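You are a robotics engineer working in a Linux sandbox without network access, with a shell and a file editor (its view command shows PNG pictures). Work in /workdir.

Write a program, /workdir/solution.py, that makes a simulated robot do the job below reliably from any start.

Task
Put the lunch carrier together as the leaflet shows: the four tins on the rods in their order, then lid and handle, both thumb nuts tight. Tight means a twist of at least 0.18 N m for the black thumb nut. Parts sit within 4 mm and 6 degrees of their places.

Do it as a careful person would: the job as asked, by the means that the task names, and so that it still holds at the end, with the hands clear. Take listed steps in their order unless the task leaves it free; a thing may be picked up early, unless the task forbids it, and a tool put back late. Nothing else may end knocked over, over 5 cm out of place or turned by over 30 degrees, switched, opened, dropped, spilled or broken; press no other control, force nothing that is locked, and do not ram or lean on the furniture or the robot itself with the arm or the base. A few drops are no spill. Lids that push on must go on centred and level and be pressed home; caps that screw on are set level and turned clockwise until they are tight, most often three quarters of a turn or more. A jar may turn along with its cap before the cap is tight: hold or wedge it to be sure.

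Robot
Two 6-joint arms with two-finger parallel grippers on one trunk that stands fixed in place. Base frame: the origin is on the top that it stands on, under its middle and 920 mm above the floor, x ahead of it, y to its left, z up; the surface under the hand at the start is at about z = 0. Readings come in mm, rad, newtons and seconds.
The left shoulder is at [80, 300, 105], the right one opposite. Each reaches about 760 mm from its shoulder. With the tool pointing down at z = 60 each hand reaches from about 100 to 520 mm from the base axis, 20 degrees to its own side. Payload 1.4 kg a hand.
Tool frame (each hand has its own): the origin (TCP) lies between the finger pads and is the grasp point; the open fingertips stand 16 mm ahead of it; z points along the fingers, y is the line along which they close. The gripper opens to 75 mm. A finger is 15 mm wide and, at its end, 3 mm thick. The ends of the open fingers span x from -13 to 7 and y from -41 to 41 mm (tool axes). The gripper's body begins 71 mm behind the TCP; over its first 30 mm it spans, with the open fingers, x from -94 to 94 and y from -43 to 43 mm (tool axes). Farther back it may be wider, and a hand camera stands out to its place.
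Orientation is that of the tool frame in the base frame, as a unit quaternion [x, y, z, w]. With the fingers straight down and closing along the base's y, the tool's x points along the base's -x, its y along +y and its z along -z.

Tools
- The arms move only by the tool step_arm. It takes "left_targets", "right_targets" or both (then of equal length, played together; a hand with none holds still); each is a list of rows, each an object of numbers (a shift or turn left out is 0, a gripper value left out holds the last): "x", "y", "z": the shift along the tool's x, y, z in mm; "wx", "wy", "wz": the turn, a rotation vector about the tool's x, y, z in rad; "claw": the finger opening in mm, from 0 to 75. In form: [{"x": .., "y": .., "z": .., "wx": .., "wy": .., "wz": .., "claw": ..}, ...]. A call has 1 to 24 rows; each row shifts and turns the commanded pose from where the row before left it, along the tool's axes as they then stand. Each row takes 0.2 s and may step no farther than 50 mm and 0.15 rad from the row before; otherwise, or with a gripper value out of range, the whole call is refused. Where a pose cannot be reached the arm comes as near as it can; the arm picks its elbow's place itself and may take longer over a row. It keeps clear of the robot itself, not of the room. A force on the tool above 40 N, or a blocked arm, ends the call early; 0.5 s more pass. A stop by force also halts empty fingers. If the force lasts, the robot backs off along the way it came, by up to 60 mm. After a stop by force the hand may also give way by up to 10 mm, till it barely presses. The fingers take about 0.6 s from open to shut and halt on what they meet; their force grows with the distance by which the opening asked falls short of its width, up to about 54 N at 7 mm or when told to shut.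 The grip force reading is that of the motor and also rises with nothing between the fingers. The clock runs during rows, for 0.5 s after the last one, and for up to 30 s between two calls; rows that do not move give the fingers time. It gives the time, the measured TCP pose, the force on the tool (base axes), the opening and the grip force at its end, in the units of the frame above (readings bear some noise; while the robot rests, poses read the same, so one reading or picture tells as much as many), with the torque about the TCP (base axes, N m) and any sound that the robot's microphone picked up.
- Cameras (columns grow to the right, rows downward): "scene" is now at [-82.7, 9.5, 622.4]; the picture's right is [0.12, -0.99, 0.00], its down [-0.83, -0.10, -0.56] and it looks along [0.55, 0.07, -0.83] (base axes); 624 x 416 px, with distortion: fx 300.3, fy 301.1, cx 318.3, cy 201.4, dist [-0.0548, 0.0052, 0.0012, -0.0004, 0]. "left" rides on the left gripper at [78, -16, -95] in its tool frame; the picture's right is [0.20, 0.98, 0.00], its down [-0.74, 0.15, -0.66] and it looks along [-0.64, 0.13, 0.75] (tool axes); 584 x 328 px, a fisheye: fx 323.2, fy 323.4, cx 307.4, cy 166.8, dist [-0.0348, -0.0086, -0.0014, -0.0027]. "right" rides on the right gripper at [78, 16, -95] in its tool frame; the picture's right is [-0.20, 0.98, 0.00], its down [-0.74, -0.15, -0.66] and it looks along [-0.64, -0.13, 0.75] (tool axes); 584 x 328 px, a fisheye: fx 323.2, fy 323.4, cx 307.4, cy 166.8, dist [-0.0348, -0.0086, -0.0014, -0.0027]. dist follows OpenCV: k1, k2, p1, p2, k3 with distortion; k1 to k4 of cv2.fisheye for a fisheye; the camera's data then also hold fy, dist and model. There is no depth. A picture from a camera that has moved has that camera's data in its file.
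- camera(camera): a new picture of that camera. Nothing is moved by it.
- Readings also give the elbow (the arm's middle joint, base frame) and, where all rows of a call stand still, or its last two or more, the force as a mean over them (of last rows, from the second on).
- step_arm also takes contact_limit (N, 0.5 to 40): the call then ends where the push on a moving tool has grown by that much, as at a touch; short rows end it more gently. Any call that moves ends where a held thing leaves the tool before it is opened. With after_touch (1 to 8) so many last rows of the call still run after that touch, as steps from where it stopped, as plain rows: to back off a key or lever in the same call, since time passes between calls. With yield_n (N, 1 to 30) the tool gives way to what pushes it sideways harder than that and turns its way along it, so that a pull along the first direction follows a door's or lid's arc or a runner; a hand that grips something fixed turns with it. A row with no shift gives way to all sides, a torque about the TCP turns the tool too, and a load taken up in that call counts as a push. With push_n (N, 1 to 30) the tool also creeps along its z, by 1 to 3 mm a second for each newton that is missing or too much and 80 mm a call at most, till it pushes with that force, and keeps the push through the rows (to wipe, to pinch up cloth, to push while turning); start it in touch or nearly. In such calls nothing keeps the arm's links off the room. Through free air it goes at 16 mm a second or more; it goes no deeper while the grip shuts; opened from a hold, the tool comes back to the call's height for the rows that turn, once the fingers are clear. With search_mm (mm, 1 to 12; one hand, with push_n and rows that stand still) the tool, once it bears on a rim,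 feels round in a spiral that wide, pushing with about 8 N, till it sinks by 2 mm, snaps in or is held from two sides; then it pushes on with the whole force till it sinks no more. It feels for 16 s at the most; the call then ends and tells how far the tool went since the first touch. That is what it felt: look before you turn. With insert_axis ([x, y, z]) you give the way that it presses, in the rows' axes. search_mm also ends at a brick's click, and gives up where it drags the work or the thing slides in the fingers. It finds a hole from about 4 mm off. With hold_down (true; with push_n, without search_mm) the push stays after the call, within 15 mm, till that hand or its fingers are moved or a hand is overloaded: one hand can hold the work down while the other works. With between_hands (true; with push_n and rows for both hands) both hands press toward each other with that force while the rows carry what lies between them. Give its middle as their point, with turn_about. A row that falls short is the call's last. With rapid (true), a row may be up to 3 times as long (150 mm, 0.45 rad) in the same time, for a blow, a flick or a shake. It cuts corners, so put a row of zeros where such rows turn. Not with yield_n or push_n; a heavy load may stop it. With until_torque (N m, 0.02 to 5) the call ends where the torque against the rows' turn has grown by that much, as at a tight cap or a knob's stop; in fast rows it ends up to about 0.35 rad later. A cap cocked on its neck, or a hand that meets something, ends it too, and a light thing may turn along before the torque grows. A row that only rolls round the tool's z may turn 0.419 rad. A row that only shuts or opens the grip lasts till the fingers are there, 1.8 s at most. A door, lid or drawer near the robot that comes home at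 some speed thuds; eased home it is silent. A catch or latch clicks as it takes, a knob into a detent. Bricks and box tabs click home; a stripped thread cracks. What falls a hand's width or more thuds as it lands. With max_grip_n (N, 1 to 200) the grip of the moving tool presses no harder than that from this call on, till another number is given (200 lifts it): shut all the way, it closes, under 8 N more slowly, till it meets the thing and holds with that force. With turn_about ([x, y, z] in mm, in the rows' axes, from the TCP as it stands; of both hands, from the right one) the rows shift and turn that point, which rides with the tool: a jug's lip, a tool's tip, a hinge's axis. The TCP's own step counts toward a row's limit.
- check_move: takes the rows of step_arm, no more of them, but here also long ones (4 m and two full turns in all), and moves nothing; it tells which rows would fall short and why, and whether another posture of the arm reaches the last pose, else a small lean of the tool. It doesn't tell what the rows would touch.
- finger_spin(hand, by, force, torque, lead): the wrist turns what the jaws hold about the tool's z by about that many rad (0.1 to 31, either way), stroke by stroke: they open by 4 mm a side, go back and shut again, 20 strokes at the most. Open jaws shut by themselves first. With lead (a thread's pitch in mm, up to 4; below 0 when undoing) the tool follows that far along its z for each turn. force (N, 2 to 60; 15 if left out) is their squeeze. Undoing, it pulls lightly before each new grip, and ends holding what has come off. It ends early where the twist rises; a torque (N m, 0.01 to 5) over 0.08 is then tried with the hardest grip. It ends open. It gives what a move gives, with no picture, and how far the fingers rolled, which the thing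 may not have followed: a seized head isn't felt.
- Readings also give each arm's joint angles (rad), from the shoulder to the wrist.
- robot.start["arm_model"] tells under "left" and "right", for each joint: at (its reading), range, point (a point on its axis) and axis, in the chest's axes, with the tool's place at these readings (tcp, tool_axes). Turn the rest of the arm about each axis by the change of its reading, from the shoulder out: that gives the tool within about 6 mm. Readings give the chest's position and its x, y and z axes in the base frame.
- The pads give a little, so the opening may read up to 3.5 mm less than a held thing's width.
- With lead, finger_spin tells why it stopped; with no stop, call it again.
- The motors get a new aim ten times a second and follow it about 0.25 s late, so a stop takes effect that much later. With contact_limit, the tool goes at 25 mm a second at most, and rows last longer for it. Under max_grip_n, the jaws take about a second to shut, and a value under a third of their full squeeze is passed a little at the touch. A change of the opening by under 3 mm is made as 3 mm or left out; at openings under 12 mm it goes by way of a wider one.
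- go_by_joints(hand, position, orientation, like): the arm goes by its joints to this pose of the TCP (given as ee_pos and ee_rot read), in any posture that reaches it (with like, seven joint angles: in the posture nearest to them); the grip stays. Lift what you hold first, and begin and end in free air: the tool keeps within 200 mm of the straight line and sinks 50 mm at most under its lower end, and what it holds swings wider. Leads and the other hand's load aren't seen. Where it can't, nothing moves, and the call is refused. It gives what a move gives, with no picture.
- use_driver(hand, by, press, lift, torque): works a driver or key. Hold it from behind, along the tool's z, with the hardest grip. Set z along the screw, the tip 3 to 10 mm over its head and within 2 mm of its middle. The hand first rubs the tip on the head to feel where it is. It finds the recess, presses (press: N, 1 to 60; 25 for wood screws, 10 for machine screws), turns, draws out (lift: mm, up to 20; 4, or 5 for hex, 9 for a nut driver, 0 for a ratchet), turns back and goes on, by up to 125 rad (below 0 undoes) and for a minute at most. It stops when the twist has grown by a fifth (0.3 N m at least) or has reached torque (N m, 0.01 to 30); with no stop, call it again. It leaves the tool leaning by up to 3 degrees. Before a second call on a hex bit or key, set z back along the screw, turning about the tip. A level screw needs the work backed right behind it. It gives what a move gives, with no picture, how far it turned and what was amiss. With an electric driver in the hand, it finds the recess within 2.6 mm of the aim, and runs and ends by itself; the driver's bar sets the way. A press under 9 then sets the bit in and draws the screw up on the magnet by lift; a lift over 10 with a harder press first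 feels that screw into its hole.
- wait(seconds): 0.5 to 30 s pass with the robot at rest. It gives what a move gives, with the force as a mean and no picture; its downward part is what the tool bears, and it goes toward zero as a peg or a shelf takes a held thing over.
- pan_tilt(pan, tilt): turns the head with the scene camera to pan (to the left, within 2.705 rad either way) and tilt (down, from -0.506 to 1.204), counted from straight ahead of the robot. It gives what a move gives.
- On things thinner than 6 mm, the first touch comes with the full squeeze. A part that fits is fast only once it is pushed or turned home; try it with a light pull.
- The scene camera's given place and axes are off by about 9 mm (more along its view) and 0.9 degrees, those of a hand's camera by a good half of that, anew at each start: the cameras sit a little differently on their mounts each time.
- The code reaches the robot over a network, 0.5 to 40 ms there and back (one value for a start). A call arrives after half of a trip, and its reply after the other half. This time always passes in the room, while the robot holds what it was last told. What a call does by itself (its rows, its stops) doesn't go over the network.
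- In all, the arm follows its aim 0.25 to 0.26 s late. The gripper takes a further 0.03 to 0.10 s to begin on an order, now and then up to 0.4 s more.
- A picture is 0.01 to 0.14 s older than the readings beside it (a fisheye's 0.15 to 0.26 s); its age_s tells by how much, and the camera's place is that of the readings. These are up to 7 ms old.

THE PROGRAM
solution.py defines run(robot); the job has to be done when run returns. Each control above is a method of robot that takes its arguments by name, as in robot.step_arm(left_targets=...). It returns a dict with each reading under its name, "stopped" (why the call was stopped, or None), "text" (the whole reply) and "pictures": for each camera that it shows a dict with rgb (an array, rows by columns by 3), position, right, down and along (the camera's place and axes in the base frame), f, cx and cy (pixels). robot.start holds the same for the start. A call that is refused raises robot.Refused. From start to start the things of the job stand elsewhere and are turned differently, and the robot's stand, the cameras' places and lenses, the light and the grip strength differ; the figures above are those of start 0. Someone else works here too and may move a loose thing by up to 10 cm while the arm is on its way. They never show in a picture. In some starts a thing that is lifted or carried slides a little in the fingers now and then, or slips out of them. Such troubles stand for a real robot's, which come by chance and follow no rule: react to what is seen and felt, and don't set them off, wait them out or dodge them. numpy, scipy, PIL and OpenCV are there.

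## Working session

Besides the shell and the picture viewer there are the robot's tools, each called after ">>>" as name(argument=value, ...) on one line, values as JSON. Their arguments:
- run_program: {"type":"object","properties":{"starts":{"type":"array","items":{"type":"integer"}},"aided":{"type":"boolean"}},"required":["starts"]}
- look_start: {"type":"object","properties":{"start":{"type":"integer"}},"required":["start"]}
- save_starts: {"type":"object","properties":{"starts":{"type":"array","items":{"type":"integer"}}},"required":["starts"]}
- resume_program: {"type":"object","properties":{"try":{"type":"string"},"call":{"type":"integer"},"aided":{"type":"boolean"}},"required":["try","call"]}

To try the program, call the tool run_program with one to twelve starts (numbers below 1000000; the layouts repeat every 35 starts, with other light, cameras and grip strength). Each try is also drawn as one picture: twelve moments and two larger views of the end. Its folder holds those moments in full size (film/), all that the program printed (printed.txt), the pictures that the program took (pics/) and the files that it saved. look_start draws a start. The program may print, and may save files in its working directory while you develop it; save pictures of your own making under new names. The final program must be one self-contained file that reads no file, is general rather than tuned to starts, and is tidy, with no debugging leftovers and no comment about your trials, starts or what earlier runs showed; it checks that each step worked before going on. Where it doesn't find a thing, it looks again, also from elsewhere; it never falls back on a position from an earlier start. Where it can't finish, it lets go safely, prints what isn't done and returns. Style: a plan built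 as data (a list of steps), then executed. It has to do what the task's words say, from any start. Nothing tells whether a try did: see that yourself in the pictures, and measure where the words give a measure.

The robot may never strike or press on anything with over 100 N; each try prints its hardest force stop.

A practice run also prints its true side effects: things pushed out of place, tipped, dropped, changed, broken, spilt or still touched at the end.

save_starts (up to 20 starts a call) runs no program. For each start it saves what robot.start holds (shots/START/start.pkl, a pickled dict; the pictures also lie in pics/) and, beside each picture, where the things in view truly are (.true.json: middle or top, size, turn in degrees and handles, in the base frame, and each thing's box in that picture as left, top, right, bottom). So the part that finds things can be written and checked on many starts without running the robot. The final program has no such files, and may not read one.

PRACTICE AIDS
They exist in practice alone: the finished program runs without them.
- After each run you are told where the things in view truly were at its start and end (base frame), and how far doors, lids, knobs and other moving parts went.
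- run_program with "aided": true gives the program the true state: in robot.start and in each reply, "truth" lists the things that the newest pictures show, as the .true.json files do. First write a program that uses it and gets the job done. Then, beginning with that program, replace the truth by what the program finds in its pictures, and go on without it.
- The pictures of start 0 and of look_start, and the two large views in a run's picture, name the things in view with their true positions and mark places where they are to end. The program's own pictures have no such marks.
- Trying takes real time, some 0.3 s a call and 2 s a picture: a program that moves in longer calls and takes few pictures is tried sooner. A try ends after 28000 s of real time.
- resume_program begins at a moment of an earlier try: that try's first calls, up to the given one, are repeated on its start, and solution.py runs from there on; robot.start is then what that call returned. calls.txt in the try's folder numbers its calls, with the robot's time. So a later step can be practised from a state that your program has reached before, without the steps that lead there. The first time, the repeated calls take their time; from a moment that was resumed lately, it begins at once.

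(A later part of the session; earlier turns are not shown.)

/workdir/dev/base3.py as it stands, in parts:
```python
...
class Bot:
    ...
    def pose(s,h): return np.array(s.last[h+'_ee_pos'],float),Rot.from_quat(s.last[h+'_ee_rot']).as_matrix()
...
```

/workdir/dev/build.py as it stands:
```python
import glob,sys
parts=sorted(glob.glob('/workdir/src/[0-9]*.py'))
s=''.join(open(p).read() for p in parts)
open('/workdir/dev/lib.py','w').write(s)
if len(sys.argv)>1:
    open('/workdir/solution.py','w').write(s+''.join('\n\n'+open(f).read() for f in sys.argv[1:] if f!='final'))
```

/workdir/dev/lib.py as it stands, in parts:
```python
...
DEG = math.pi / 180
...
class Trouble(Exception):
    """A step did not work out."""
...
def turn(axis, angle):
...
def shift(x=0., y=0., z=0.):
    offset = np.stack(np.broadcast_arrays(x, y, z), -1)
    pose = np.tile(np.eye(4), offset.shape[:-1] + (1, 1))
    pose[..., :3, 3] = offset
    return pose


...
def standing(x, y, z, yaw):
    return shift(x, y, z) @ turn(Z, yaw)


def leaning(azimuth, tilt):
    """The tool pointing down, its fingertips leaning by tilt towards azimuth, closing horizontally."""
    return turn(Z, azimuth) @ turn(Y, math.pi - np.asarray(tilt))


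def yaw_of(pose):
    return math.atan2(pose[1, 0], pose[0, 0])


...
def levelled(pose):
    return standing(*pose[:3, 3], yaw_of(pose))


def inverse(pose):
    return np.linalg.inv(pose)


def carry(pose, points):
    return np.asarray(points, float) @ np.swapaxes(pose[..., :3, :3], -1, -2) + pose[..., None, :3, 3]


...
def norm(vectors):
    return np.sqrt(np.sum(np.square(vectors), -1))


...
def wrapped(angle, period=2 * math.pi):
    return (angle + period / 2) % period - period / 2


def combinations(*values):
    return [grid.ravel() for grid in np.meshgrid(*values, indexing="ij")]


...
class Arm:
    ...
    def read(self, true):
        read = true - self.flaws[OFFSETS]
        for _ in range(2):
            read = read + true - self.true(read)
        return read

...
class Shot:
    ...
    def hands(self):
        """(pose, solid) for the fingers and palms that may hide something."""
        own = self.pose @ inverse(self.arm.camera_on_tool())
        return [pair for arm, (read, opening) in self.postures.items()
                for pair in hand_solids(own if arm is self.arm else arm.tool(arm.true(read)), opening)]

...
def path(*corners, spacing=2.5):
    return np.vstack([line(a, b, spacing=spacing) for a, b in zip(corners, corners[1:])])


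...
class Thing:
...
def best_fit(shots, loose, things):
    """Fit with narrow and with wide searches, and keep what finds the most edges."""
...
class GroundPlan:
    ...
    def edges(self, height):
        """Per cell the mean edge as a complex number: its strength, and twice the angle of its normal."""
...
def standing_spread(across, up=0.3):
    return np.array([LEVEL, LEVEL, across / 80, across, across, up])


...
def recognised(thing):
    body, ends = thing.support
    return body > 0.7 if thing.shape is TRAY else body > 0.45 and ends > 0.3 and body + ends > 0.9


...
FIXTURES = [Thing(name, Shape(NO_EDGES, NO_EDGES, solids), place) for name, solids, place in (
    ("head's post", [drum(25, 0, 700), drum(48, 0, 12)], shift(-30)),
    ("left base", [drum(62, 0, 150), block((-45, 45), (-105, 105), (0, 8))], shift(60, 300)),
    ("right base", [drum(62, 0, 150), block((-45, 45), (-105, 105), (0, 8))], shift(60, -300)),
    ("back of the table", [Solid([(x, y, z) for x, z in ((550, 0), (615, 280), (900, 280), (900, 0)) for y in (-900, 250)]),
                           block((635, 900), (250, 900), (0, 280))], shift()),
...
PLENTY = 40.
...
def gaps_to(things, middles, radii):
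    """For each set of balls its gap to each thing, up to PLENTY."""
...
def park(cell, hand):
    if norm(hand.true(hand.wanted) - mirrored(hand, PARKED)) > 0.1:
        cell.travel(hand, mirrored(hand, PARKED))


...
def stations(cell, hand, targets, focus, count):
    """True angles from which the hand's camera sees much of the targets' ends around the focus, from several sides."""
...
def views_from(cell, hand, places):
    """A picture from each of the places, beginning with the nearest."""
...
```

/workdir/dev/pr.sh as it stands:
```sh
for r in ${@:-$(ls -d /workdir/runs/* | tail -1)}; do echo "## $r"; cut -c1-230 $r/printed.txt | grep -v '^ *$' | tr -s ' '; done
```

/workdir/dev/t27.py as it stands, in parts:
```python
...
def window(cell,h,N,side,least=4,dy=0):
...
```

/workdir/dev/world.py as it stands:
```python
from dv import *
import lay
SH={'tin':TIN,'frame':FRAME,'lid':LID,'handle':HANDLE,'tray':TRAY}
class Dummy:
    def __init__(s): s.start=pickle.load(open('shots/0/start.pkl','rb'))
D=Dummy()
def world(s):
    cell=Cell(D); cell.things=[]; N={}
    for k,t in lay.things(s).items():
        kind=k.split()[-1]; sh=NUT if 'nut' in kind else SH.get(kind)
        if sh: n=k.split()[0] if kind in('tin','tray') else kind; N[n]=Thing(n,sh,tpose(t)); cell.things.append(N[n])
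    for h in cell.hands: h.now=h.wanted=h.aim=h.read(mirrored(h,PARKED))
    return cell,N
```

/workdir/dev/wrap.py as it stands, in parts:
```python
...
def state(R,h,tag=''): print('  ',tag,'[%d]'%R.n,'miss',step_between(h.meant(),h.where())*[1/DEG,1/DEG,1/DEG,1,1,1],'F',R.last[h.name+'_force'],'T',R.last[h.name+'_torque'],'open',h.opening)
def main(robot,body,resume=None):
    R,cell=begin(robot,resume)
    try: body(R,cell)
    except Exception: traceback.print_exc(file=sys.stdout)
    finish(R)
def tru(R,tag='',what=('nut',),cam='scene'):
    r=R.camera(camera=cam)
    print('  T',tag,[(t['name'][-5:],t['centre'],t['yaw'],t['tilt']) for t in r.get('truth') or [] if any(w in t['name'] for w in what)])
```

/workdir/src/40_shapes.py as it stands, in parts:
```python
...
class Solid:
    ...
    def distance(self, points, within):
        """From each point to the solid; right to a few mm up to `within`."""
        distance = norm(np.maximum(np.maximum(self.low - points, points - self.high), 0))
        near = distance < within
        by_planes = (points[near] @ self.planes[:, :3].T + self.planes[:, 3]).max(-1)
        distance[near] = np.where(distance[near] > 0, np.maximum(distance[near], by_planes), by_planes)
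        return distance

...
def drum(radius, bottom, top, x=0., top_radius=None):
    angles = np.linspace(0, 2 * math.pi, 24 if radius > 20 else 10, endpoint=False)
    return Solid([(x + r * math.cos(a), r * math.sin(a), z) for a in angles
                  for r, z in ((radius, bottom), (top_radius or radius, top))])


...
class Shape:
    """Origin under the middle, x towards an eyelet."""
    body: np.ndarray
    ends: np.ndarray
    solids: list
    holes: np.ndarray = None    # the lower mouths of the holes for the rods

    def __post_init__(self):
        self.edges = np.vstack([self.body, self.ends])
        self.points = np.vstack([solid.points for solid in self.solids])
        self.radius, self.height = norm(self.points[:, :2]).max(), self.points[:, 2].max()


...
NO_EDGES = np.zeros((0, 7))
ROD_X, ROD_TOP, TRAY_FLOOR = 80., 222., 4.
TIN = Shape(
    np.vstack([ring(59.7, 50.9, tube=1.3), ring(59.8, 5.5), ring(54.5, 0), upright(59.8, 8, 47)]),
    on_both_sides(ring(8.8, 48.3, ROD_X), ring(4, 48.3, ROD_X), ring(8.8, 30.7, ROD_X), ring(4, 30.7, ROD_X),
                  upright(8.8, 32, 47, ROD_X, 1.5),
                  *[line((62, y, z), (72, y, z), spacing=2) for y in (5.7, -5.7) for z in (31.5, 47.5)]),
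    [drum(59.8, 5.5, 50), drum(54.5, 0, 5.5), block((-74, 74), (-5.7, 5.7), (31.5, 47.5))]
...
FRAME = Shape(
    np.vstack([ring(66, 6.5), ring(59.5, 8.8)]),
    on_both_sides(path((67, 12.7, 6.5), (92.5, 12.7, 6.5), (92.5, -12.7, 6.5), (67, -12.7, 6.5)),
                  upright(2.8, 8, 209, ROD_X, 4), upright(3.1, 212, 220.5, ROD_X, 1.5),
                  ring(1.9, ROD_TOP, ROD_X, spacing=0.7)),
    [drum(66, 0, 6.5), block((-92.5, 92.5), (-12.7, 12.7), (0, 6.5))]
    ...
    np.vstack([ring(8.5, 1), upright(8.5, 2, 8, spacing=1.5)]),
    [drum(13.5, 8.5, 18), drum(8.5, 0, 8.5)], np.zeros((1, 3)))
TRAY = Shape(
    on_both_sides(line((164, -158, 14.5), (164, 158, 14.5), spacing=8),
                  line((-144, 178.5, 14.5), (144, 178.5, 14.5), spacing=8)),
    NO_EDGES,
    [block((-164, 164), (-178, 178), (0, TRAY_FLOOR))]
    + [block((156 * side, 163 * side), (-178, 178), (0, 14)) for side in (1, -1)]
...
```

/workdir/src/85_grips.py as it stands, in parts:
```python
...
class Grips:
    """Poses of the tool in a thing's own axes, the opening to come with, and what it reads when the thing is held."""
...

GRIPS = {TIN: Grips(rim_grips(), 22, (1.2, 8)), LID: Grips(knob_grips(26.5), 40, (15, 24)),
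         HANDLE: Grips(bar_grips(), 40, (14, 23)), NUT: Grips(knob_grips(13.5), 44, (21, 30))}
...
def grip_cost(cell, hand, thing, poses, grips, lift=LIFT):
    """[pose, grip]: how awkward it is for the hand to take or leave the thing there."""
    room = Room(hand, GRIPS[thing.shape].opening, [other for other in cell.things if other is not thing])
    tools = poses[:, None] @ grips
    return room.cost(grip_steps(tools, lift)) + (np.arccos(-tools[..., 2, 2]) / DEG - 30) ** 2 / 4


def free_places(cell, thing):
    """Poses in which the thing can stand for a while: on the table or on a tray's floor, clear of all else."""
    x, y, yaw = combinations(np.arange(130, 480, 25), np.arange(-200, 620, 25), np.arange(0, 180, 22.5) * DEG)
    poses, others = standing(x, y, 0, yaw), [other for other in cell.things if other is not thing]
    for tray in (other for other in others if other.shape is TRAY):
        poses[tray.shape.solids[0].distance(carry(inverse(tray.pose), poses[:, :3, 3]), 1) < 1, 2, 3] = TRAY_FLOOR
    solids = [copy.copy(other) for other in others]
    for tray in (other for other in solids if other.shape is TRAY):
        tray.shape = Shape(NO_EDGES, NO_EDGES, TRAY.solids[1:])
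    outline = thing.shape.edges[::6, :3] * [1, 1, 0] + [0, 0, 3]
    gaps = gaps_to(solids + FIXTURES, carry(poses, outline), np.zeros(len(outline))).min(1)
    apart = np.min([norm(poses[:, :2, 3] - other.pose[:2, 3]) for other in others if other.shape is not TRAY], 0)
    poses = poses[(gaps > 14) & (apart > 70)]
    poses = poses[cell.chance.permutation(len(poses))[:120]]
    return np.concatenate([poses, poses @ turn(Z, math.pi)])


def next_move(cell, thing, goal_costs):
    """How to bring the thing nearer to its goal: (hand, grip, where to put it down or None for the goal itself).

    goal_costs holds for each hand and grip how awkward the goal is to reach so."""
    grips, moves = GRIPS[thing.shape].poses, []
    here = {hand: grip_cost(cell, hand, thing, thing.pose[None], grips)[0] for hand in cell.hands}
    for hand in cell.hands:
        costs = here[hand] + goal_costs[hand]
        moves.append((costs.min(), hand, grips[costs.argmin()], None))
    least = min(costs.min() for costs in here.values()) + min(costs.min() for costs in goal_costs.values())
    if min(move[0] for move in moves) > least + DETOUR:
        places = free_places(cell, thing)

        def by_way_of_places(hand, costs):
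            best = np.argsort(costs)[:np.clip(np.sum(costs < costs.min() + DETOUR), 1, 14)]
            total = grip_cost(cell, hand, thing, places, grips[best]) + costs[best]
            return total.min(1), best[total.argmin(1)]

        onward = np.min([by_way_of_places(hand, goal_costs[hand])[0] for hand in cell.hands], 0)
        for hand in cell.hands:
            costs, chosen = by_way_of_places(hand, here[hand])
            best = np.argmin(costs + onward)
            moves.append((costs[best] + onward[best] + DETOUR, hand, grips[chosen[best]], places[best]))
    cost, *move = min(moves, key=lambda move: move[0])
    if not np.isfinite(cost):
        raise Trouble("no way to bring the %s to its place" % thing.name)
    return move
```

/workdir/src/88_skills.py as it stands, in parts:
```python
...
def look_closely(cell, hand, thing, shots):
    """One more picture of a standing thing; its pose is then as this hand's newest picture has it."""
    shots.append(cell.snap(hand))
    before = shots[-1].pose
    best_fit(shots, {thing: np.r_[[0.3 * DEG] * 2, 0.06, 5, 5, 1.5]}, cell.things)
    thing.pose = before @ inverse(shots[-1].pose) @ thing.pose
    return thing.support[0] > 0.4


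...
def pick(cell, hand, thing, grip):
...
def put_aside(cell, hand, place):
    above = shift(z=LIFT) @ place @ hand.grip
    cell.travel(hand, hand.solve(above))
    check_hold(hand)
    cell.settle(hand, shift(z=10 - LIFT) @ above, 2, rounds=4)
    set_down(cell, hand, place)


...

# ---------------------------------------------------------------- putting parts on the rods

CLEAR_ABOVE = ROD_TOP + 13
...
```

View /workdir/dev/m1.png

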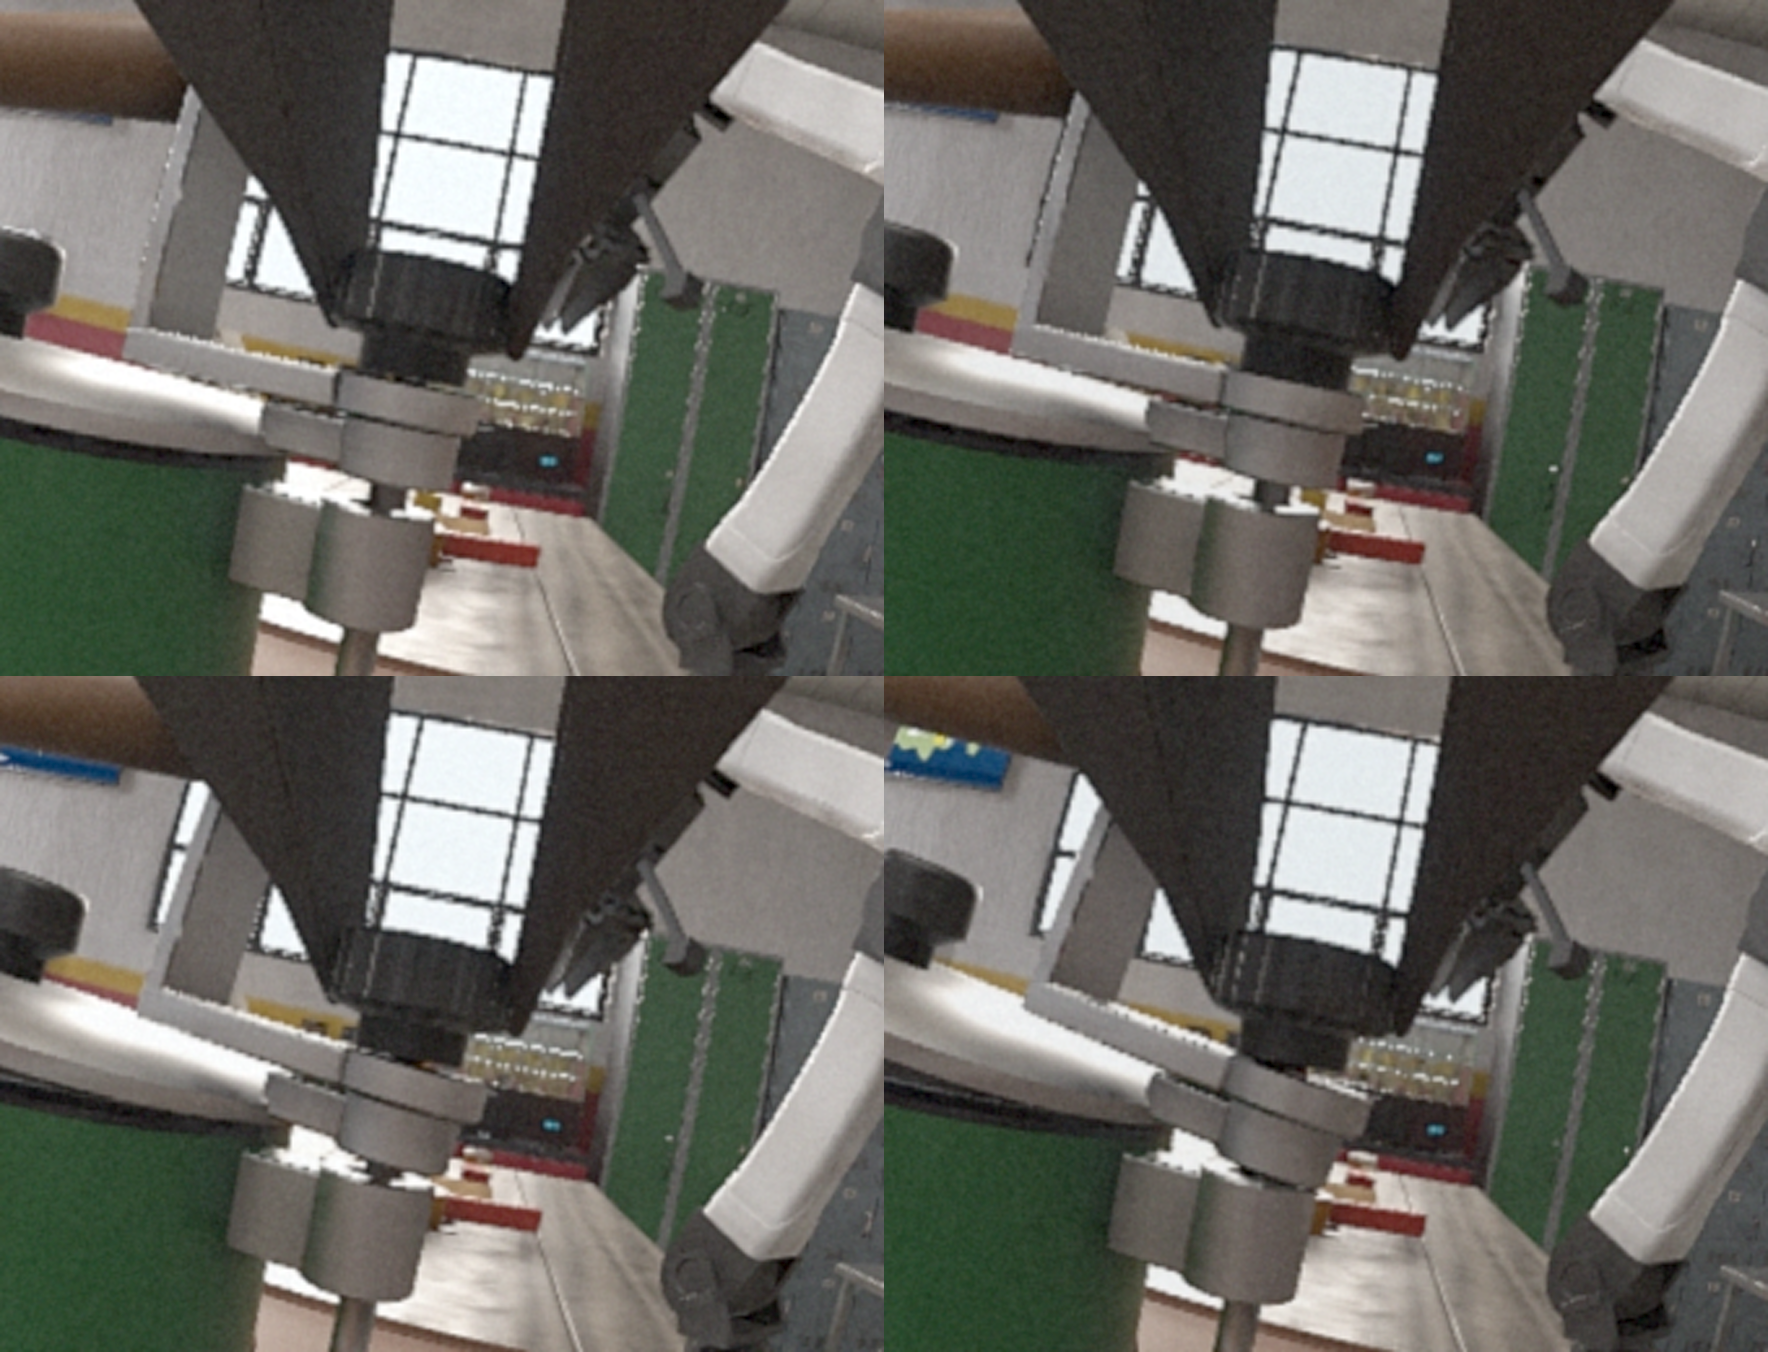

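```bash
cd /workdir && cat > dev/t31.py <<'EOF'
from t27 import *
cell,N=world(5); L,R=cell.hands
for yaw in (60,75,90,105,120):
    print('yaw',yaw)
    for y in (-20,30,80,130,180,230):
        o=[]
        for x in (230,280,330,380,430):
            N['frame'].pose=standing(x,y,0,yaw*DEG)
            a=window(cell,L,N,1); b=window(cell,R,N,-1)
            o.append('%3d/%2d %3.0f,%3d/%2d %3.0f'%(*a,*b))
        print('%4d '%y,' | '.join(o))
EOF
time python3 dev/t31.py
cat > dev/t32.py <<'EOF'
from world import *
im=np.full((5*260,7*280,3),255,np.uint8)
for s in range(35):
    cell,N=world(s); ox,oy=(s%7)*280,(s//7)*260
    def px(p): return np.c_[ox+170-p[:,1]/4.4,oy+200-p[:,0]/3.6].round().astype(np.int32)
    for t in cell.things:
        for so in t.shape.solids: cv2.polylines(im,[cv2.convexHull(px(carry(t.pose,so.points)))],True,(0,0,255) if t.shape is FRAME else (0,0,0),1)
    for y in(300,-300): cv2.circle(im,tuple(px(np.array([[60,y]]))[0].tolist()),14,(255,0,0))
    cv2.circle(im,tuple(px(np.array([[330,0]]))[0].tolist()),2,(0,160,0),-1)
    cv2.putText(im,str(s),(ox+5,oy+20),0,0.6,(0,0,0))
cv2.imwrite('dev/m1.png',im)
EOF
python3 dev/t32.py
```

```text
yaw 60
 -20   85/65  12,105/40  13 |  90/85  11,115/50  13 |  85/75  11,120/55  13 |  85/85  10,125/50  13 |  85/85   8,125/50  13
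  30   70/50  11,115/40  13 |  75/65  11,120/45  13 |  80/85  10,125/50  13 |  80/85   9,125/50  13 |  75/85   8,130/70  13
  80   60/50  10,125/55  13 |  60/50  10,125/60  13 |  65/65   9,125/50  13 |  70/85   9,125/55  13 |  70/85   8,130/70  13
 130   40/40   8,130/60  13 |  50/50   9,125/55  13 |  55/65   9,130/75  13 |  60/75   8,135/80  13 |  65/85   8,135/75  12
 180   25/40   8,125/55  13 |  35/50   8,130/65  13 |  45/65   8,130/70  12 |  55/85   8,130/70  12 |  55/85   8,130/80  10
 230   15/50   8,125/65  12 |  25/50   8,135/85  12 |  35/65   8,135/85  12 |  45/85   8,130/80  -9 |  50/85   8,130/90  -9
yaw 75
 -20  100/65  12,105/40  13 | 100/75  12,120/55  13 | 100/75  12,120/65  13 | 100/85  12,120/75  13 |  95/85  11,125/85  12
  30   85/50  12,115/45  13 |  90/65  12,120/50  13 |  90/75  12,130/65  13 |  90/75  11,130/75  13 |  90/85  11,130/85  12
  80   65/35  11,125/55  13 |  70/50  11,125/55  13 |  75/65  11,130/60  13 |  85/85  11,130/65  13 |  85/85  10,130/75  12
 130   50/35  10,125/50  13 |  60/50  10,130/60  13 |  65/65  10,130/65  13 |  75/85  10,130/65  12 |  75/85   9,130/70  12
 180   35/40   8,130/65  13 |  45/50   9,130/70  13 |  50/50   9,135/80  12 |  65/75   9,135/80  12 |  70/85   9,130/80  -9
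 230   15/35   8,130/70  12 |  35/50   8,130/75  12 |  40/50   8,130/80  12 |  55/75   8,135/85  -9 |  60/75   8,135/95  -9
yaw 90
 -20  115/55  13,105/50  13 | 115/65  13,100/50  12 | 115/75  12,105/65  12 | 115/85  12,110/85  12 | 115/85  12,105/75  12
  30  100/50  13,115/50  13 | 100/50  12,120/75  13 | 100/65  12,120/85  12 | 105/75  12,115/85  12 | 105/85  12,115/85  12
  80   80/35  12,120/50  13 |  85/50  12,125/75  13 |  90/65  12,125/85  12 | 100/85  12,125/85  12 | 100/85  12,120/85  12
 130   60/35  11,130/70  13 |  70/45  11,125/65  13 |  75/50  12,130/85  12 |  85/75  12,130/85  12 |  90/85  11,125/85  11
 180   40/35   8,130/70  13 |  55/45  10,130/70  12 |  65/50  11,130/75  12 |  75/65  11,135/85  12 |  80/75  11,130/85  -9
 230   20/35   7,130/70  12 |  40/40   8,135/85  12 |  55/50   9,135/85  11 |  65/65  10,130/85  -9 |  75/85  10,135/95  -9
yaw 105
 -20  115/45  13, 90/50  12 | 120/45  13, 90/65  12 | 125/65  13, 95/85  12 | 125/65  13, 95/85  12 | 130/85  12, 90/85  11
  30  105/45  13,105/65  12 | 115/50  13,105/85  12 | 115/55  13,105/85  12 | 120/75  13,100/85  12 | 120/75  12,100/85  11
  80   85/35  13,115/75  12 | 105/50  13,115/85  12 | 100/50  13,110/85  12 | 105/65  12,105/85  12 | 115/85  12,105/85  10
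 130   65/35  10,125/85  12 |  80/35  12,120/85  12 |  90/50  12,115/85  12 |  95/65  12,110/85  11 | 105/85  12,110/85   8
 180   35/30   3,130/85  12 |  65/35  11,125/85  12 |  80/50  12,120/85  12 |  80/50  12,115/85   8 |  95/75  12,110/85  -9
 230   20/30   2,135/85  12 |  50/35   9,130/85  11 |  65/50  11,120/85  -9 |  75/55  11,120/85  -9 |  90/85  11,115/90  -9
yaw 120
 -20  115/45  13, 75/50  11 | 120/50  13, 80/75  11 | 125/50  13, 80/85  10 | 125/50  13, 80/85   9 | 130/75  13, 80/85   8
  30  100/40  13, 90/75  12 | 115/45  13, 90/85  12 | 120/50  13, 90/85  11 | 120/45  13, 85/85  10 | 130/65  13, 85/85   8
  80   85/40  13,100/75  12 | 100/40  13,100/85  12 | 115/45  13, 95/85  11 | 120/50  13, 90/85   9 | 125/75  13, 90/85   8
 130   55/35   7,110/85  12 |  85/35  13,105/85  12 | 105/50  13,100/85  11 | 110/50  13, 95/85   8 | 120/75  13, 90/85  -9
 180   10/30  -5,115/85  12 |  70/35  12,110/85  11 |  90/45  12,105/85   9 | 100/50  12,100/85  -9 | 110/75  12,100/95  -9
 230    0/15  -8,115/85  11 |  60/35  11,110/85   8 |  75/40  12,105/85  -9 |  85/50  12,100/90  -9 |  95/65  12,100/90  -9
real	0m25.698s
user	0m50.324s
sys	0m0.663s
```

View /workdir/dev/m1.png

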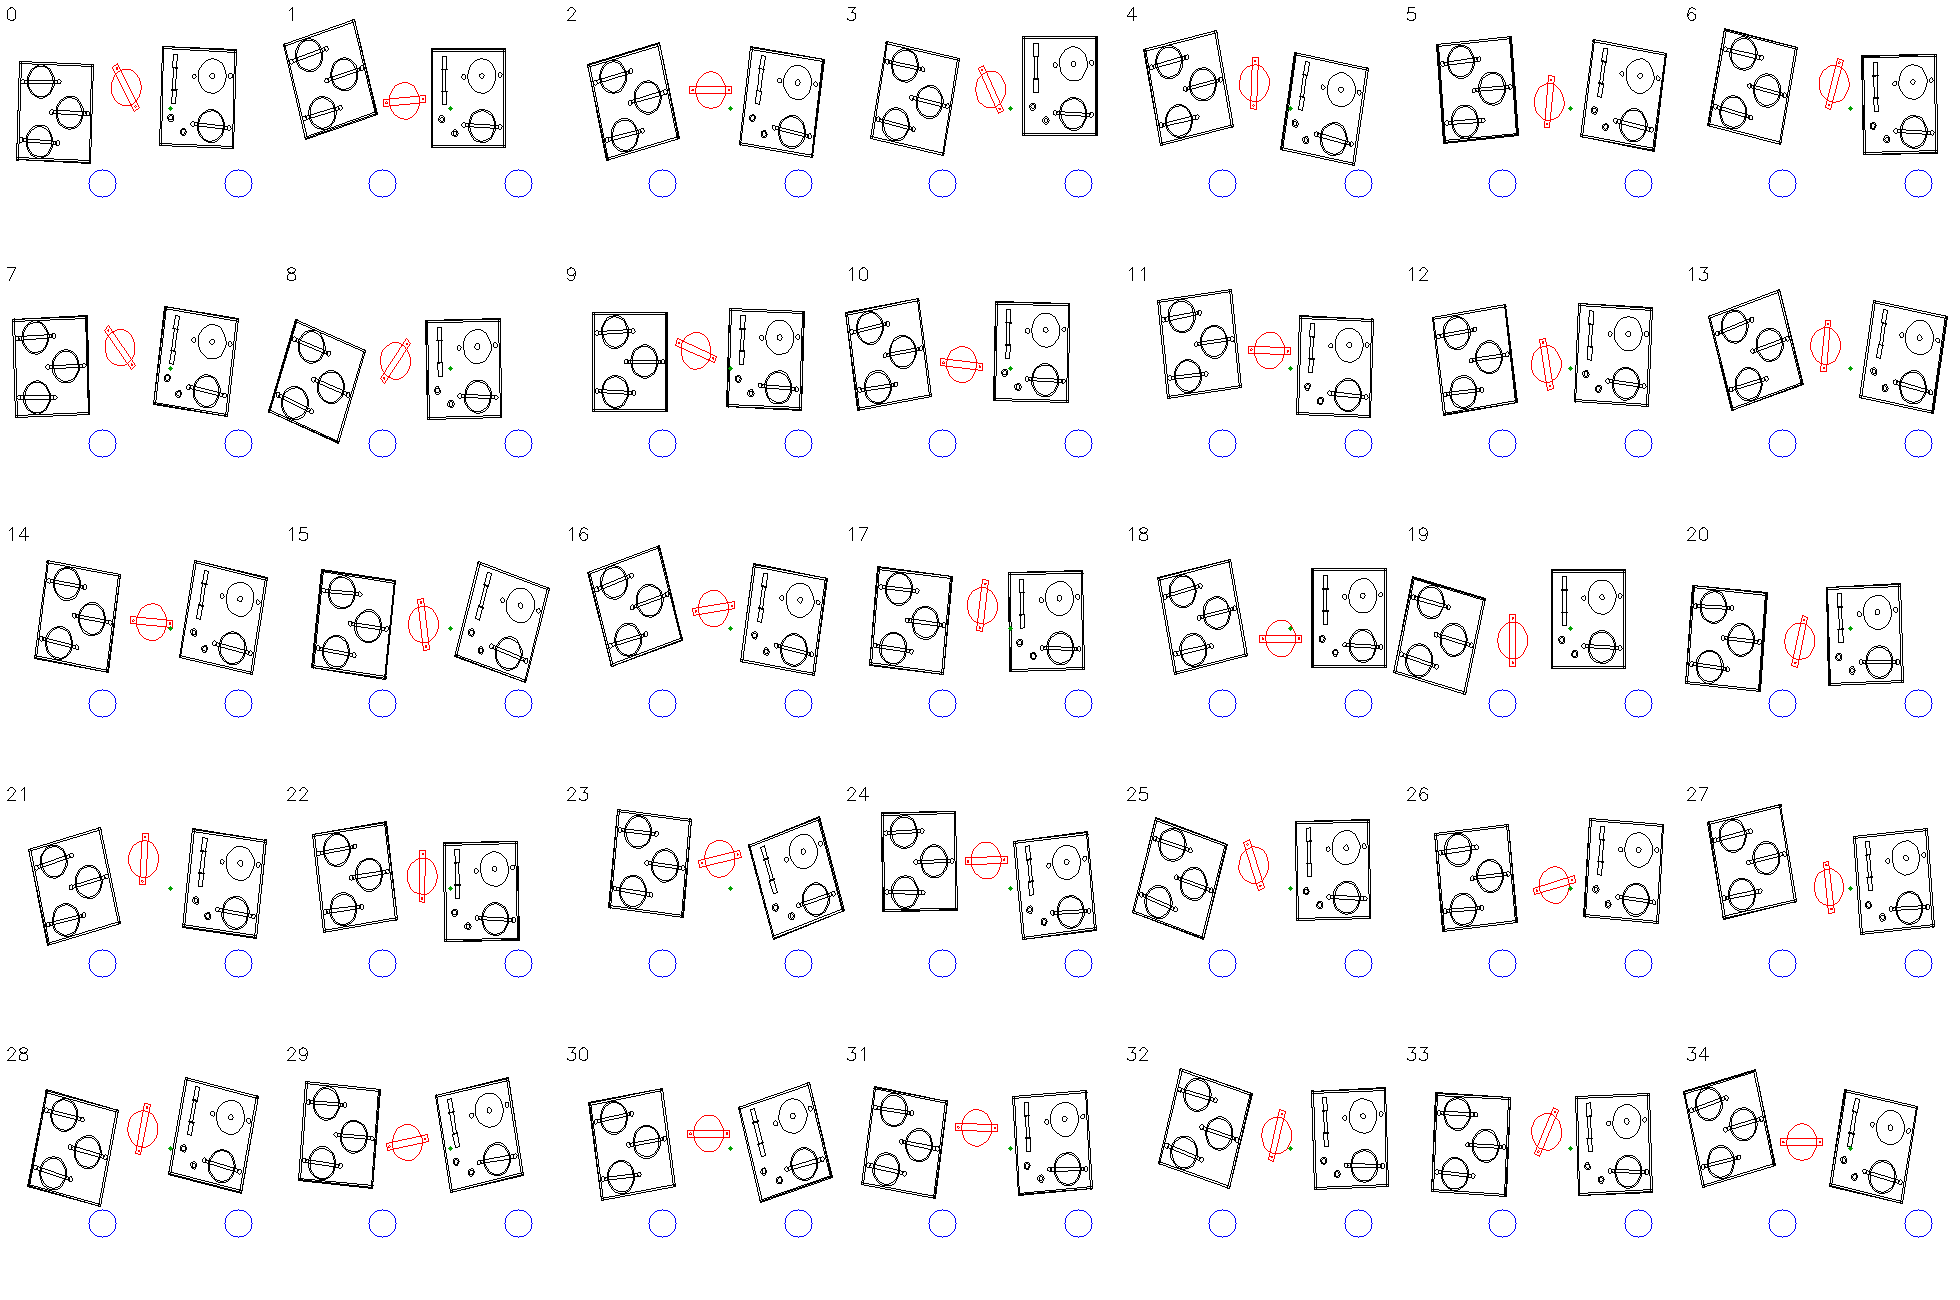

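```bash
cd /workdir && python3 - <<'EOF'
def sub(f,a,b,n=1):
    s=open(f).read(); assert s.count(a)>=1,(f,a); open(f,'w').write(s.replace(a,b) if n==0 else s.replace(a,b,n))
sub('src/40_shapes.py',"    holes: np.ndarray = None    # the lower mouths of the holes for the rods","    holes: np.ndarray = field(default_factory=lambda: np.zeros((1, 3)))    # where the rods go in")
sub('src/40_shapes.py',"drum(8.5, 0, 8.5)], np.zeros((1, 3)))","drum(8.5, 0, 8.5)])")
sub('src/85_grips.py','''GRIPS = {TIN''','''def rod_grips():
    rod, height, azimuth, tilt = combinations([0, math.pi], [80, 105], np.arange(60, 301, 15) * DEG, np.array([72, 84]) * DEG)
    return turn(Z, rod) @ shift(ROD_X, 0, height) @ leaning(azimuth, tilt) @ shift(z=-3)


GRIPS = {FRAME: Grips(rod_grips(), 44, (1.2, 9)), TIN''')
s=open('src/85_grips.py').read()
a=s.index('def free_places'); b=s.index('def next_move')
s=s[:a]+'''def clearances(cell, thing, poses):
    """For each pose the gap from the thing's outline to all else, the trays' floors left aside."""
    others = [Thing("rim", Shape(NO_EDGES, NO_EDGES, TRAY.solids[1:]), other.pose) if other.shape is TRAY else other
              for other in cell.things if other is not thing]
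    outline = thing.shape.edges[::6, :3] * [1, 1, 0] + [0, 0, 3]
    return gaps_to(others + FIXTURES, carry(poses, outline), np.zeros(len(outline))).min(1)


def over_tray(cell, poses):
    return np.any([tray.shape.solids[0].distance(carry(inverse(tray.pose), poses[:, :3, 3] * [1, 1, 0]), 1) < 1
                   for tray in cell.things if tray.shape is TRAY], 0)


def free_places(cell, thing):
    """Poses in which the thing can stand for a while: on the table or on a tray's floor, clear of all else."""
    x, y, yaw = combinations(np.arange(130, 480, 25), np.arange(-200, 620, 25), np.arange(0, 180, 22.5) * DEG)
    poses = standing(x, y, 0, yaw)
    poses[over_tray(cell, poses), 2, 3] = TRAY_FLOOR
    apart = np.min([norm(poses[:, :2, 3] - other.pose[:2, 3]) for other in cell.things
                    if other is not thing and other.shape is not TRAY], 0)
    poses = poses[(clearances(cell, thing, poses) > 14) & (apart > 70)]
    poses = poses[cell.chance.permutation(len(poses))[:120]]
    return np.concatenate([poses, poses @ turn(Z, math.pi)])


'''+s[b:]
open('src/85_grips.py','w').write(s)
sub('src/88_skills.py',"    return thing.support[0] > 0.4","    return thing.support[thing.shape is FRAME] > 0.4")
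sub('src/88_skills.py','''# ---------------------------------------------------------------- putting parts on the rods
''','''# ---------------------------------------------------------------- the frame

BEST_STAND = np.array([350., 0.])


def locate(cell, hand, thing):
    """Look at a standing thing from three sides and set its pose by that."""
    park(cell, cell.other(hand))
    places = stations(cell, hand, [thing], thing.pose[:3, 3] + [0, 0, thing.shape.height / 2], 3)
    best_fit(views_from(cell, hand, places), {thing: standing_spread(6, 1)}, cell.things)
    thing.pose = levelled(thing.pose)
    if not recognised(thing):
        raise Trouble("the %s is not where it was" % thing.name)


def frame_stand(cell):
    """The free pose of the frame that suits the arms best: near their middle, with a rod on each arm's side."""
    x, y = combinations(np.arange(260, 440, 10), np.arange(-250, 300, 10))
    poses = standing(x, y, 0, math.pi / 2)
    cost = norm((poses[:, :2, 3] - BEST_STAND) * [1, 0.4]) + 3 * (PLENTY - clearances(cell, cell.frame, poses))
    return poses[np.argmin(cost + 1000 * over_tray(cell, poses))]


def set_up_frame(cell):
    """Stand the frame so that each hand can get at the top of one rod."""
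    frame, grips = cell.frame, GRIPS[FRAME].poses
    for _ in range(4):
        stand = frame_stand(cell)
        angle = wrapped(yaw_of(stand) - yaw_of(frame.pose), math.pi)
        if abs(angle) < 18 * DEG and norm(stand[:2, 3] - frame.pose[:2, 3]) < 110:
            return
        left_over = np.array([0, 0, 10, 10, 45]) * DEG * np.sign(angle) * [1, 1, 1, -1, 1]
        turns = np.array([angle, angle - math.pi * np.sign(angle)])[[0, 1, 0, 1, 0]] - left_over
        goals = standing(*stand[:3, 3], yaw_of(frame.pose) + turns)
        costs = np.array([grip_cost(cell, hand, frame, frame.pose[None], grips) + grip_cost(cell, hand, frame, goals, grips)
                          + (left_over[:, None] / DEG) ** 2 for hand in cell.hands])
        if not np.isfinite(costs.min()):
            break
        side, goal, grip = np.unravel_index(costs.argmin(), costs.shape)
        pick(cell, cell.hands[side], frame, grips[grip])
        put_aside(cell, cell.hands[side], goals[goal])
        locate(cell, cell.hands[side], frame)
    raise Trouble("the frame can't be stood so that both rods are in reach")


# ---------------------------------------------------------------- putting parts on the rods
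''')
EOF
python3 dev/build.py; cat > dev/t33.py <<'EOF'
from world import *
for s in range(35):
    cell,N=world(s); cell.frame=frame=N['frame']; grips=GRIPS[FRAME].poses; t=time.time()
    stand=frame_stand(cell); angle=wrapped(yaw_of(stand)-yaw_of(frame.pose),math.pi)
    left_over = np.array([0, 0, 10, 10, 45]) * DEG * np.sign(angle) * [1, 1, 1, -1, 1]
    turns = np.array([angle, angle - math.pi * np.sign(angle)])[[0, 1, 0, 1, 0]] - left_over
    goals = standing(*stand[:3, 3], yaw_of(frame.pose) + turns)
    costs = np.array([grip_cost(cell, hand, frame, frame.pose[None], grips) + grip_cost(cell, hand, frame, goals, grips) for hand in cell.hands])
    print(s,frame.pose[:2,3],stand[:2,3],'%4.0f'%(angle/DEG),'gap %.0f'%clearances(cell,frame,stand[None])[0],costs.min(2).round(0).tolist())
EOF
sed -i '1a import time' dev/t33.py; python3 dev/t33.py
```

```text
0 [407. 195.] [350. 180.]   59 gap 40 [[1020.0, inf, 1157.0, inf, 1143.0], [1012.0, inf, 958.0, inf, 882.0]]
1 [359. 202.] [370. 210.]   -5 gap 34 [[882.0, inf, 882.0, inf, 1027.0], [894.0, inf, 901.0, inf, 948.0]]
2 [397.  87.] [350.  80.]    0 gap 40 [[882.0, 882.0, 882.0, 882.0, 882.0], [882.0, 882.0, 882.0, 882.0, 882.0]]
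3 [400.  87.] [350.  80.]   61 gap 40 [[882.0, inf, 882.0, inf, 886.0], [882.0, 2472.0, 882.0, 1019.0, 882.0]]
4 [422. 159.] [380. 140.]  -87 gap 40 [[981.0, 886.0, 911.0, 882.0, inf], [1269.0, inf, 1056.0, inf, 910.0]]
5 [355.  94.] [350.  70.]  -84 gap 40 [[1061.0, 892.0, 899.0, 892.0, 1009.0], [882.0, 1006.0, 882.0, 907.0, 882.0]]
6 [420.  72.] [350.  80.]  -73 gap 40 [[913.0, 885.0, 892.0, 885.0, 937.0], [982.0, inf, 923.0, inf, 882.0]]
7 [406. 222.] [350. 190.]   50 gap 40 [[1026.0, inf, 1539.0, inf, 935.0], [1026.0, inf, 961.0, inf, 882.0]]
8 [358. 242.] [350. 240.]  -51 gap 40 [[inf, inf, 1389.0, inf, 882.0], [1198.0, inf, 1149.0, inf, 1073.0]]
9 [395. 152.] [360. 140.]   20 gap 38 [[882.0, inf, 882.0, inf, 882.0], [883.0, inf, 882.0, inf, 882.0]]
10 [345. 215.] [350. 210.]    5 gap 40 [[882.0, inf, 882.0, inf, inf], [882.0, inf, 882.0, inf, 890.0]]
11 [396.  92.] [370. 100.]    2 gap 37 [[882.0, inf, 882.0, inf, 885.0], [882.0, inf, 882.0, inf, 895.0]]
12 [347. 106.] [350. 110.]   79 gap 40 [[882.0, inf, 882.0, inf, 1134.0], [893.0, 960.0, 901.0, 919.0, 882.0]]
13 [412. 109.] [350.  70.]  -84 gap 40 [[882.0, 886.0, 899.0, 882.0, 1323.0], [904.0, 963.0, 883.0, 904.0, 882.0]]
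14 [354.  83.] [360.  70.]    4 gap 40 [[882.0, inf, 882.0, inf, 884.0], [882.0, inf, 882.0, inf, 882.0]]
15 [346. 119.] [350.  80.]   82 gap 40 [[955.0, inf, 955.0, inf, 1362.0], [918.0, 917.0, 911.0, 888.0, 905.0]]
16 [403.  74.] [350.  70.]   -7 gap 40 [[882.0, inf, 882.0, inf, 882.0], [882.0, inf, 882.0, inf, 882.0]]
17 [413. 123.] [350. 140.]  -81 gap 40 [[inf, 882.0, 1084.0, 919.0, inf], [1072.0, inf, 992.0, 1042.0, 884.0]]
18 [295.  42.] [350.  40.]    0 gap 40 [[882.0, 882.0, 882.0, 882.0, 882.0], [882.0, 882.0, 882.0, 882.0, 882.0]]
19 [288. 254.] [350. 220.]  -90 gap 40 [[inf, 1454.0, inf, inf, inf], [1154.0, inf, 1028.0, inf, 983.0]]
20 [285. 223.] [350. 240.]  -76 gap 40 [[inf, inf, inf, inf, inf], [1069.0, inf, 1053.0, inf, 978.0]]
21 [437. 118.] [350.  60.]  -86 gap 40 [[948.0, 882.0, 944.0, 882.0, 931.0], [914.0, inf, 899.0, 1024.0, 882.0]]
22 [375. 124.] [350. 140.]  -89 gap 19 [[inf, 919.0, 1591.0, 915.0, inf], [1144.0, inf, 1065.0, 1389.0, 916.0]]
23 [438.  47.] [350.  20.]  -11 gap 40 [[882.0, inf, 882.0, inf, 892.0], [882.0, inf, 882.0, inf, 882.0]]
24 [432. 107.] [340. 100.]   -2 gap 38 [[882.0, inf, 882.0, inf, 882.0], [882.0, inf, 882.0, inf, 893.0]]
25 [415. 161.] [350. 110.]   69 gap 40 [[882.0, inf, 882.0, inf, 898.0], [941.0, 1085.0, 932.0, 1038.0, 882.0]]
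26 [343.  71.] [350.  70.]  -14 gap 40 [[882.0, inf, 882.0, inf, 882.0], [882.0, inf, 882.0, inf, 882.0]]
27 [336.  95.] [350. 110.]   82 gap 40 [[882.0, inf, 882.0, inf, 967.0], [2423.0, 1007.0, 975.0, 964.0, 895.0]]
28 [401. 122.] [350. 120.]  -77 gap 40 [[inf, 882.0, inf, 882.0, inf], [953.0, inf, 924.0, 958.0, 882.0]]
29 [352. 190.] [350. 170.]  -10 gap 40 [[882.0, inf, 882.0, inf, 905.0], [882.0, inf, 882.0, inf, 887.0]]
30 [385.  96.] [350.  70.]    0 gap 40 [[882.0, 882.0, 882.0, 882.0, 882.0], [882.0, 882.0, 882.0, 882.0, 882.0]]
31 [406. 149.] [350. 120.]    1 gap 40 [[882.0, inf, 882.0, inf, 958.0], [882.0, inf, 882.0, inf, 882.0]]
32 [378.  61.] [350.  40.]  -74 gap 40 [[951.0, 888.0, 931.0, 882.0, 928.0], [882.0, inf, 882.0, 1265.0, 882.0]]
33 [391. 105.] [350. 110.]  -63 gap 40 [[981.0, 883.0, 969.0, 883.0, 969.0], [919.0, inf, 894.0, inf, 882.0]]
34 [354. 215.] [350. 200.]    0 gap 40 [[882.0, 882.0, 882.0, 882.0, 882.0], [882.0, 882.0, 882.0, 882.0, 882.0]]
```

```bash
cd /workdir && python3 - <<'EOF'
s=open('src/88_skills.py').read()
a=s.index('def set_up_frame'); b=s.index('# ---------------------------------------------------------------- putting parts')
s=s[:a]+'''def set_up_frame(cell):
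    """Stand the frame so that each hand can get at the top of one rod."""
    frame, grips = cell.frame, GRIPS[FRAME].poses
    for _ in range(3):
        stands = frame_stand(cell) @ turn(Z, [0, math.pi])
        if abs(wrapped(yaw_of(frame.pose) - math.pi / 2, math.pi)) < 18 * DEG and norm((stands[0] - frame.pose)[:2, 3]) < 110:
            return
        costs = np.array([grip_cost(cell, hand, frame, frame.pose[None], grips) + grip_cost(cell, hand, frame, stands, grips)
                          for hand in cell.hands])
        if not np.isfinite(costs.min()):
            break
        side, stand, grip = np.unravel_index(costs.argmin(), costs.shape)
        pick(cell, cell.hands[side], frame, grips[grip])
        put_aside(cell, cell.hands[side], stands[stand])
        locate(cell, cell.hands[side], frame)
    raise Trouble("the frame can't be stood so that both rods are in reach")


'''+s[b:]
open('src/88_skills.py','w').write(s)
EOF
python3 dev/build.py; cat > solution.py <<'EOF'
import sys; sys.path.insert(0,'/workdir/dev')
from wrap import *
def body(R,cell):
    lib.BEST_STAND[0]=290
    ch=lib.check_hold
    def chk(h): ch(h); state(R,h); tru(R,what=('frame',))
    lib.check_hold=chk
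    set_up_frame(cell); tru(R,what=('frame',))
    for h in cell.hands: park(cell,h)
def run(robot): main(robot,body,('015_start5',64))
EOF
```

```text
(no output)
```

>>> resume_program(try="015_start5", call=64, aided=true)

```text
start 5: the program ran to its end; ended at 191 s after 36 calls; force stops 0; side effects: none; picture: runs/022_start5/film.png
truly, at the start (base frame, mm): lunch carrier frame middle [355.0, 94.0, 111.0], turned -6.0 degrees; blue bean tin middle [500.0, 483.0, 30.0], turned -84.0 degrees; white rice tin middle [271.0, -277.0, 30.0], turned -102.0 degrees; red stew tin middle [284.0, 464.0, 30.0], turned -87.0 degrees; green salad tin middle [403.0, 344.0, 30.0], turned -85.0 degrees; lunch carrier lid middle [448.0, -306.0, 20.0], turned -96.0 degrees; carrying handle middle [460.0, -141.0, 36.0], turned -9.0 degrees; black thumb nut middle [324.0, -105.0, 13.0], turned 81.0 degrees; black thumb nut middle [265.0, -154.0, 13.0], turned 81.0 degrees; carrier parts tray middle [379.0, -234.0, 7.0], turned -99.0 degrees; food tin tray middle [398.0, 409.0, 7.0], turned -85.0 degrees; leaflet middle [780.0, -171.0, 133.0], turned -92.0 degrees
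truly, at the end (base frame, mm): lunch carrier frame middle [307.0, 107.0, 111.0], turned -71.0 degrees; blue bean tin middle [500.0, 483.0, 30.0], turned -84.0 degrees; white rice tin middle [271.0, -277.0, 30.0], turned -102.0 degrees; red stew tin middle [284.0, 464.0, 30.0], turned -87.0 degrees; green salad tin middle [403.0, 344.0, 30.0], turned -85.0 degrees; lunch carrier lid middle [448.0, -306.0, 20.0], turned -96.0 degrees; carrying handle middle [460.0, -141.0, 36.0], turned -9.0 degrees; carrier parts tray middle [379.0, -234.0, 7.0], turned -99.0 degrees; food tin tray middle [398.0, 409.0, 7.0], turned -85.0 degrees
e "solution.py", line 8, in body
    set_up_frame(cell); tru(R,what=('frame',))
    ~~~~~~~~~~~~^^^^^^
  File "/workdir/dev/lib.py", line 1400, in set_up_frame
    locate(cell, cell.hands[side], frame)
    ~~~~~~^^^^^^^^^^^^^^^^^^^^^^^^^^^^^^^
  File "/workdir/dev/lib.py", line 1375, in locate
    raise Trouble("the %s is not where it was" % thing.name)
lib.Trouble: the frame is not where it was
```

```bash
cd /workdir; dev/pr.sh
```

```text
## /workdir/runs/022_start5
 fit#0 [67] frame (363.4 86.1 1.9 yaw 172.46 tilt 0.21) moved [ 0.2 0.1 -0.3] [-1.9 1.1 1.6] sup 0.61 0.73 
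 fit#1 [70] frame (363.7 85.9 2.4 yaw 172.48 tilt 0.28) moved [-0. 0. 0.] [ 0.3 -0.3 -0.1] sup 0.76 0.74 
 [75] miss [-0.07 -0.1 -0.22 -0.51 0.68 0.24] F [1.2, 0.0, 0.3] T [0.16, -0.14, 0.01] open 5.8
 T [('frame', [355.0, 94.0, 111.0], -6.0, 0)]
 [77] miss [ -5.47 4.17 -2.86 -3.81 -9.13 -19.26] F [0.0, 0.8, -11.0] T [0.03, 0.29, 0.05] open 5.5
 T [('frame', [351.0, 94.0, 123.0], 0.0, 8)]
 [80] miss [ 1.96 0.45 3.27 -7.47 2.35 -1.12] F [-0.8, -7.5, -9.3] T [0.59, 0.26, 0.13] open 5.5
 T [('frame', [296.0, 94.0, 143.0], -72.0, 10)]
 [86] miss [ 2.75 -1.02 0.46 0.21 5.99 11.84] F [0.2, 4.4, 4.2] T [-0.33, 0.14, -0.05] open 5.5
 T [('frame', [303.0, 100.0, 116.0], -71.0, 4)]
 fit#2 [91] frame (290.0 92.1 1.0 yaw 93.60 tilt 0.17) moved [0.2 0.1 3.1] [-2.8 0.9 1. ] sup 0.15 0.50 
 fit#3 [93] frame (295.4 94.4 2.4 yaw 94.85 tilt 0.34) moved [0.1 0.1 1.2] [5.5 2.2 1.1] sup 0.19 0.45 
 fit#4 [100] frame (299.4 96.8 1.8 yaw 93.56 tilt 0.34) moved [-0. 0. -1.3] [ 3.7 2.1 -0.7] sup 0.22 0.32 
Traceback (most recent call last):
 File "/workdir/dev/wrap.py", line 57, in main
 try: body(R,cell)
 ~~~~^^^^^^^^
 File "solution.py", line 8, in body
 set_up_frame(cell); tru(R,what=('frame',))
 ~~~~~~~~~~~~^^^^^^
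 File "/workdir/dev/lib.py", line 1400, in set_up_frame
 locate(cell, cell.hands[side], frame)
 ~~~~~~^^^^^^^^^^^^^^^^^^^^^^^^^^^^^^^
 File "/workdir/dev/lib.py", line 1375, in locate
 raise Trouble("the %s is not where it was" % thing.name)
lib.Trouble: the frame is not where it was
```

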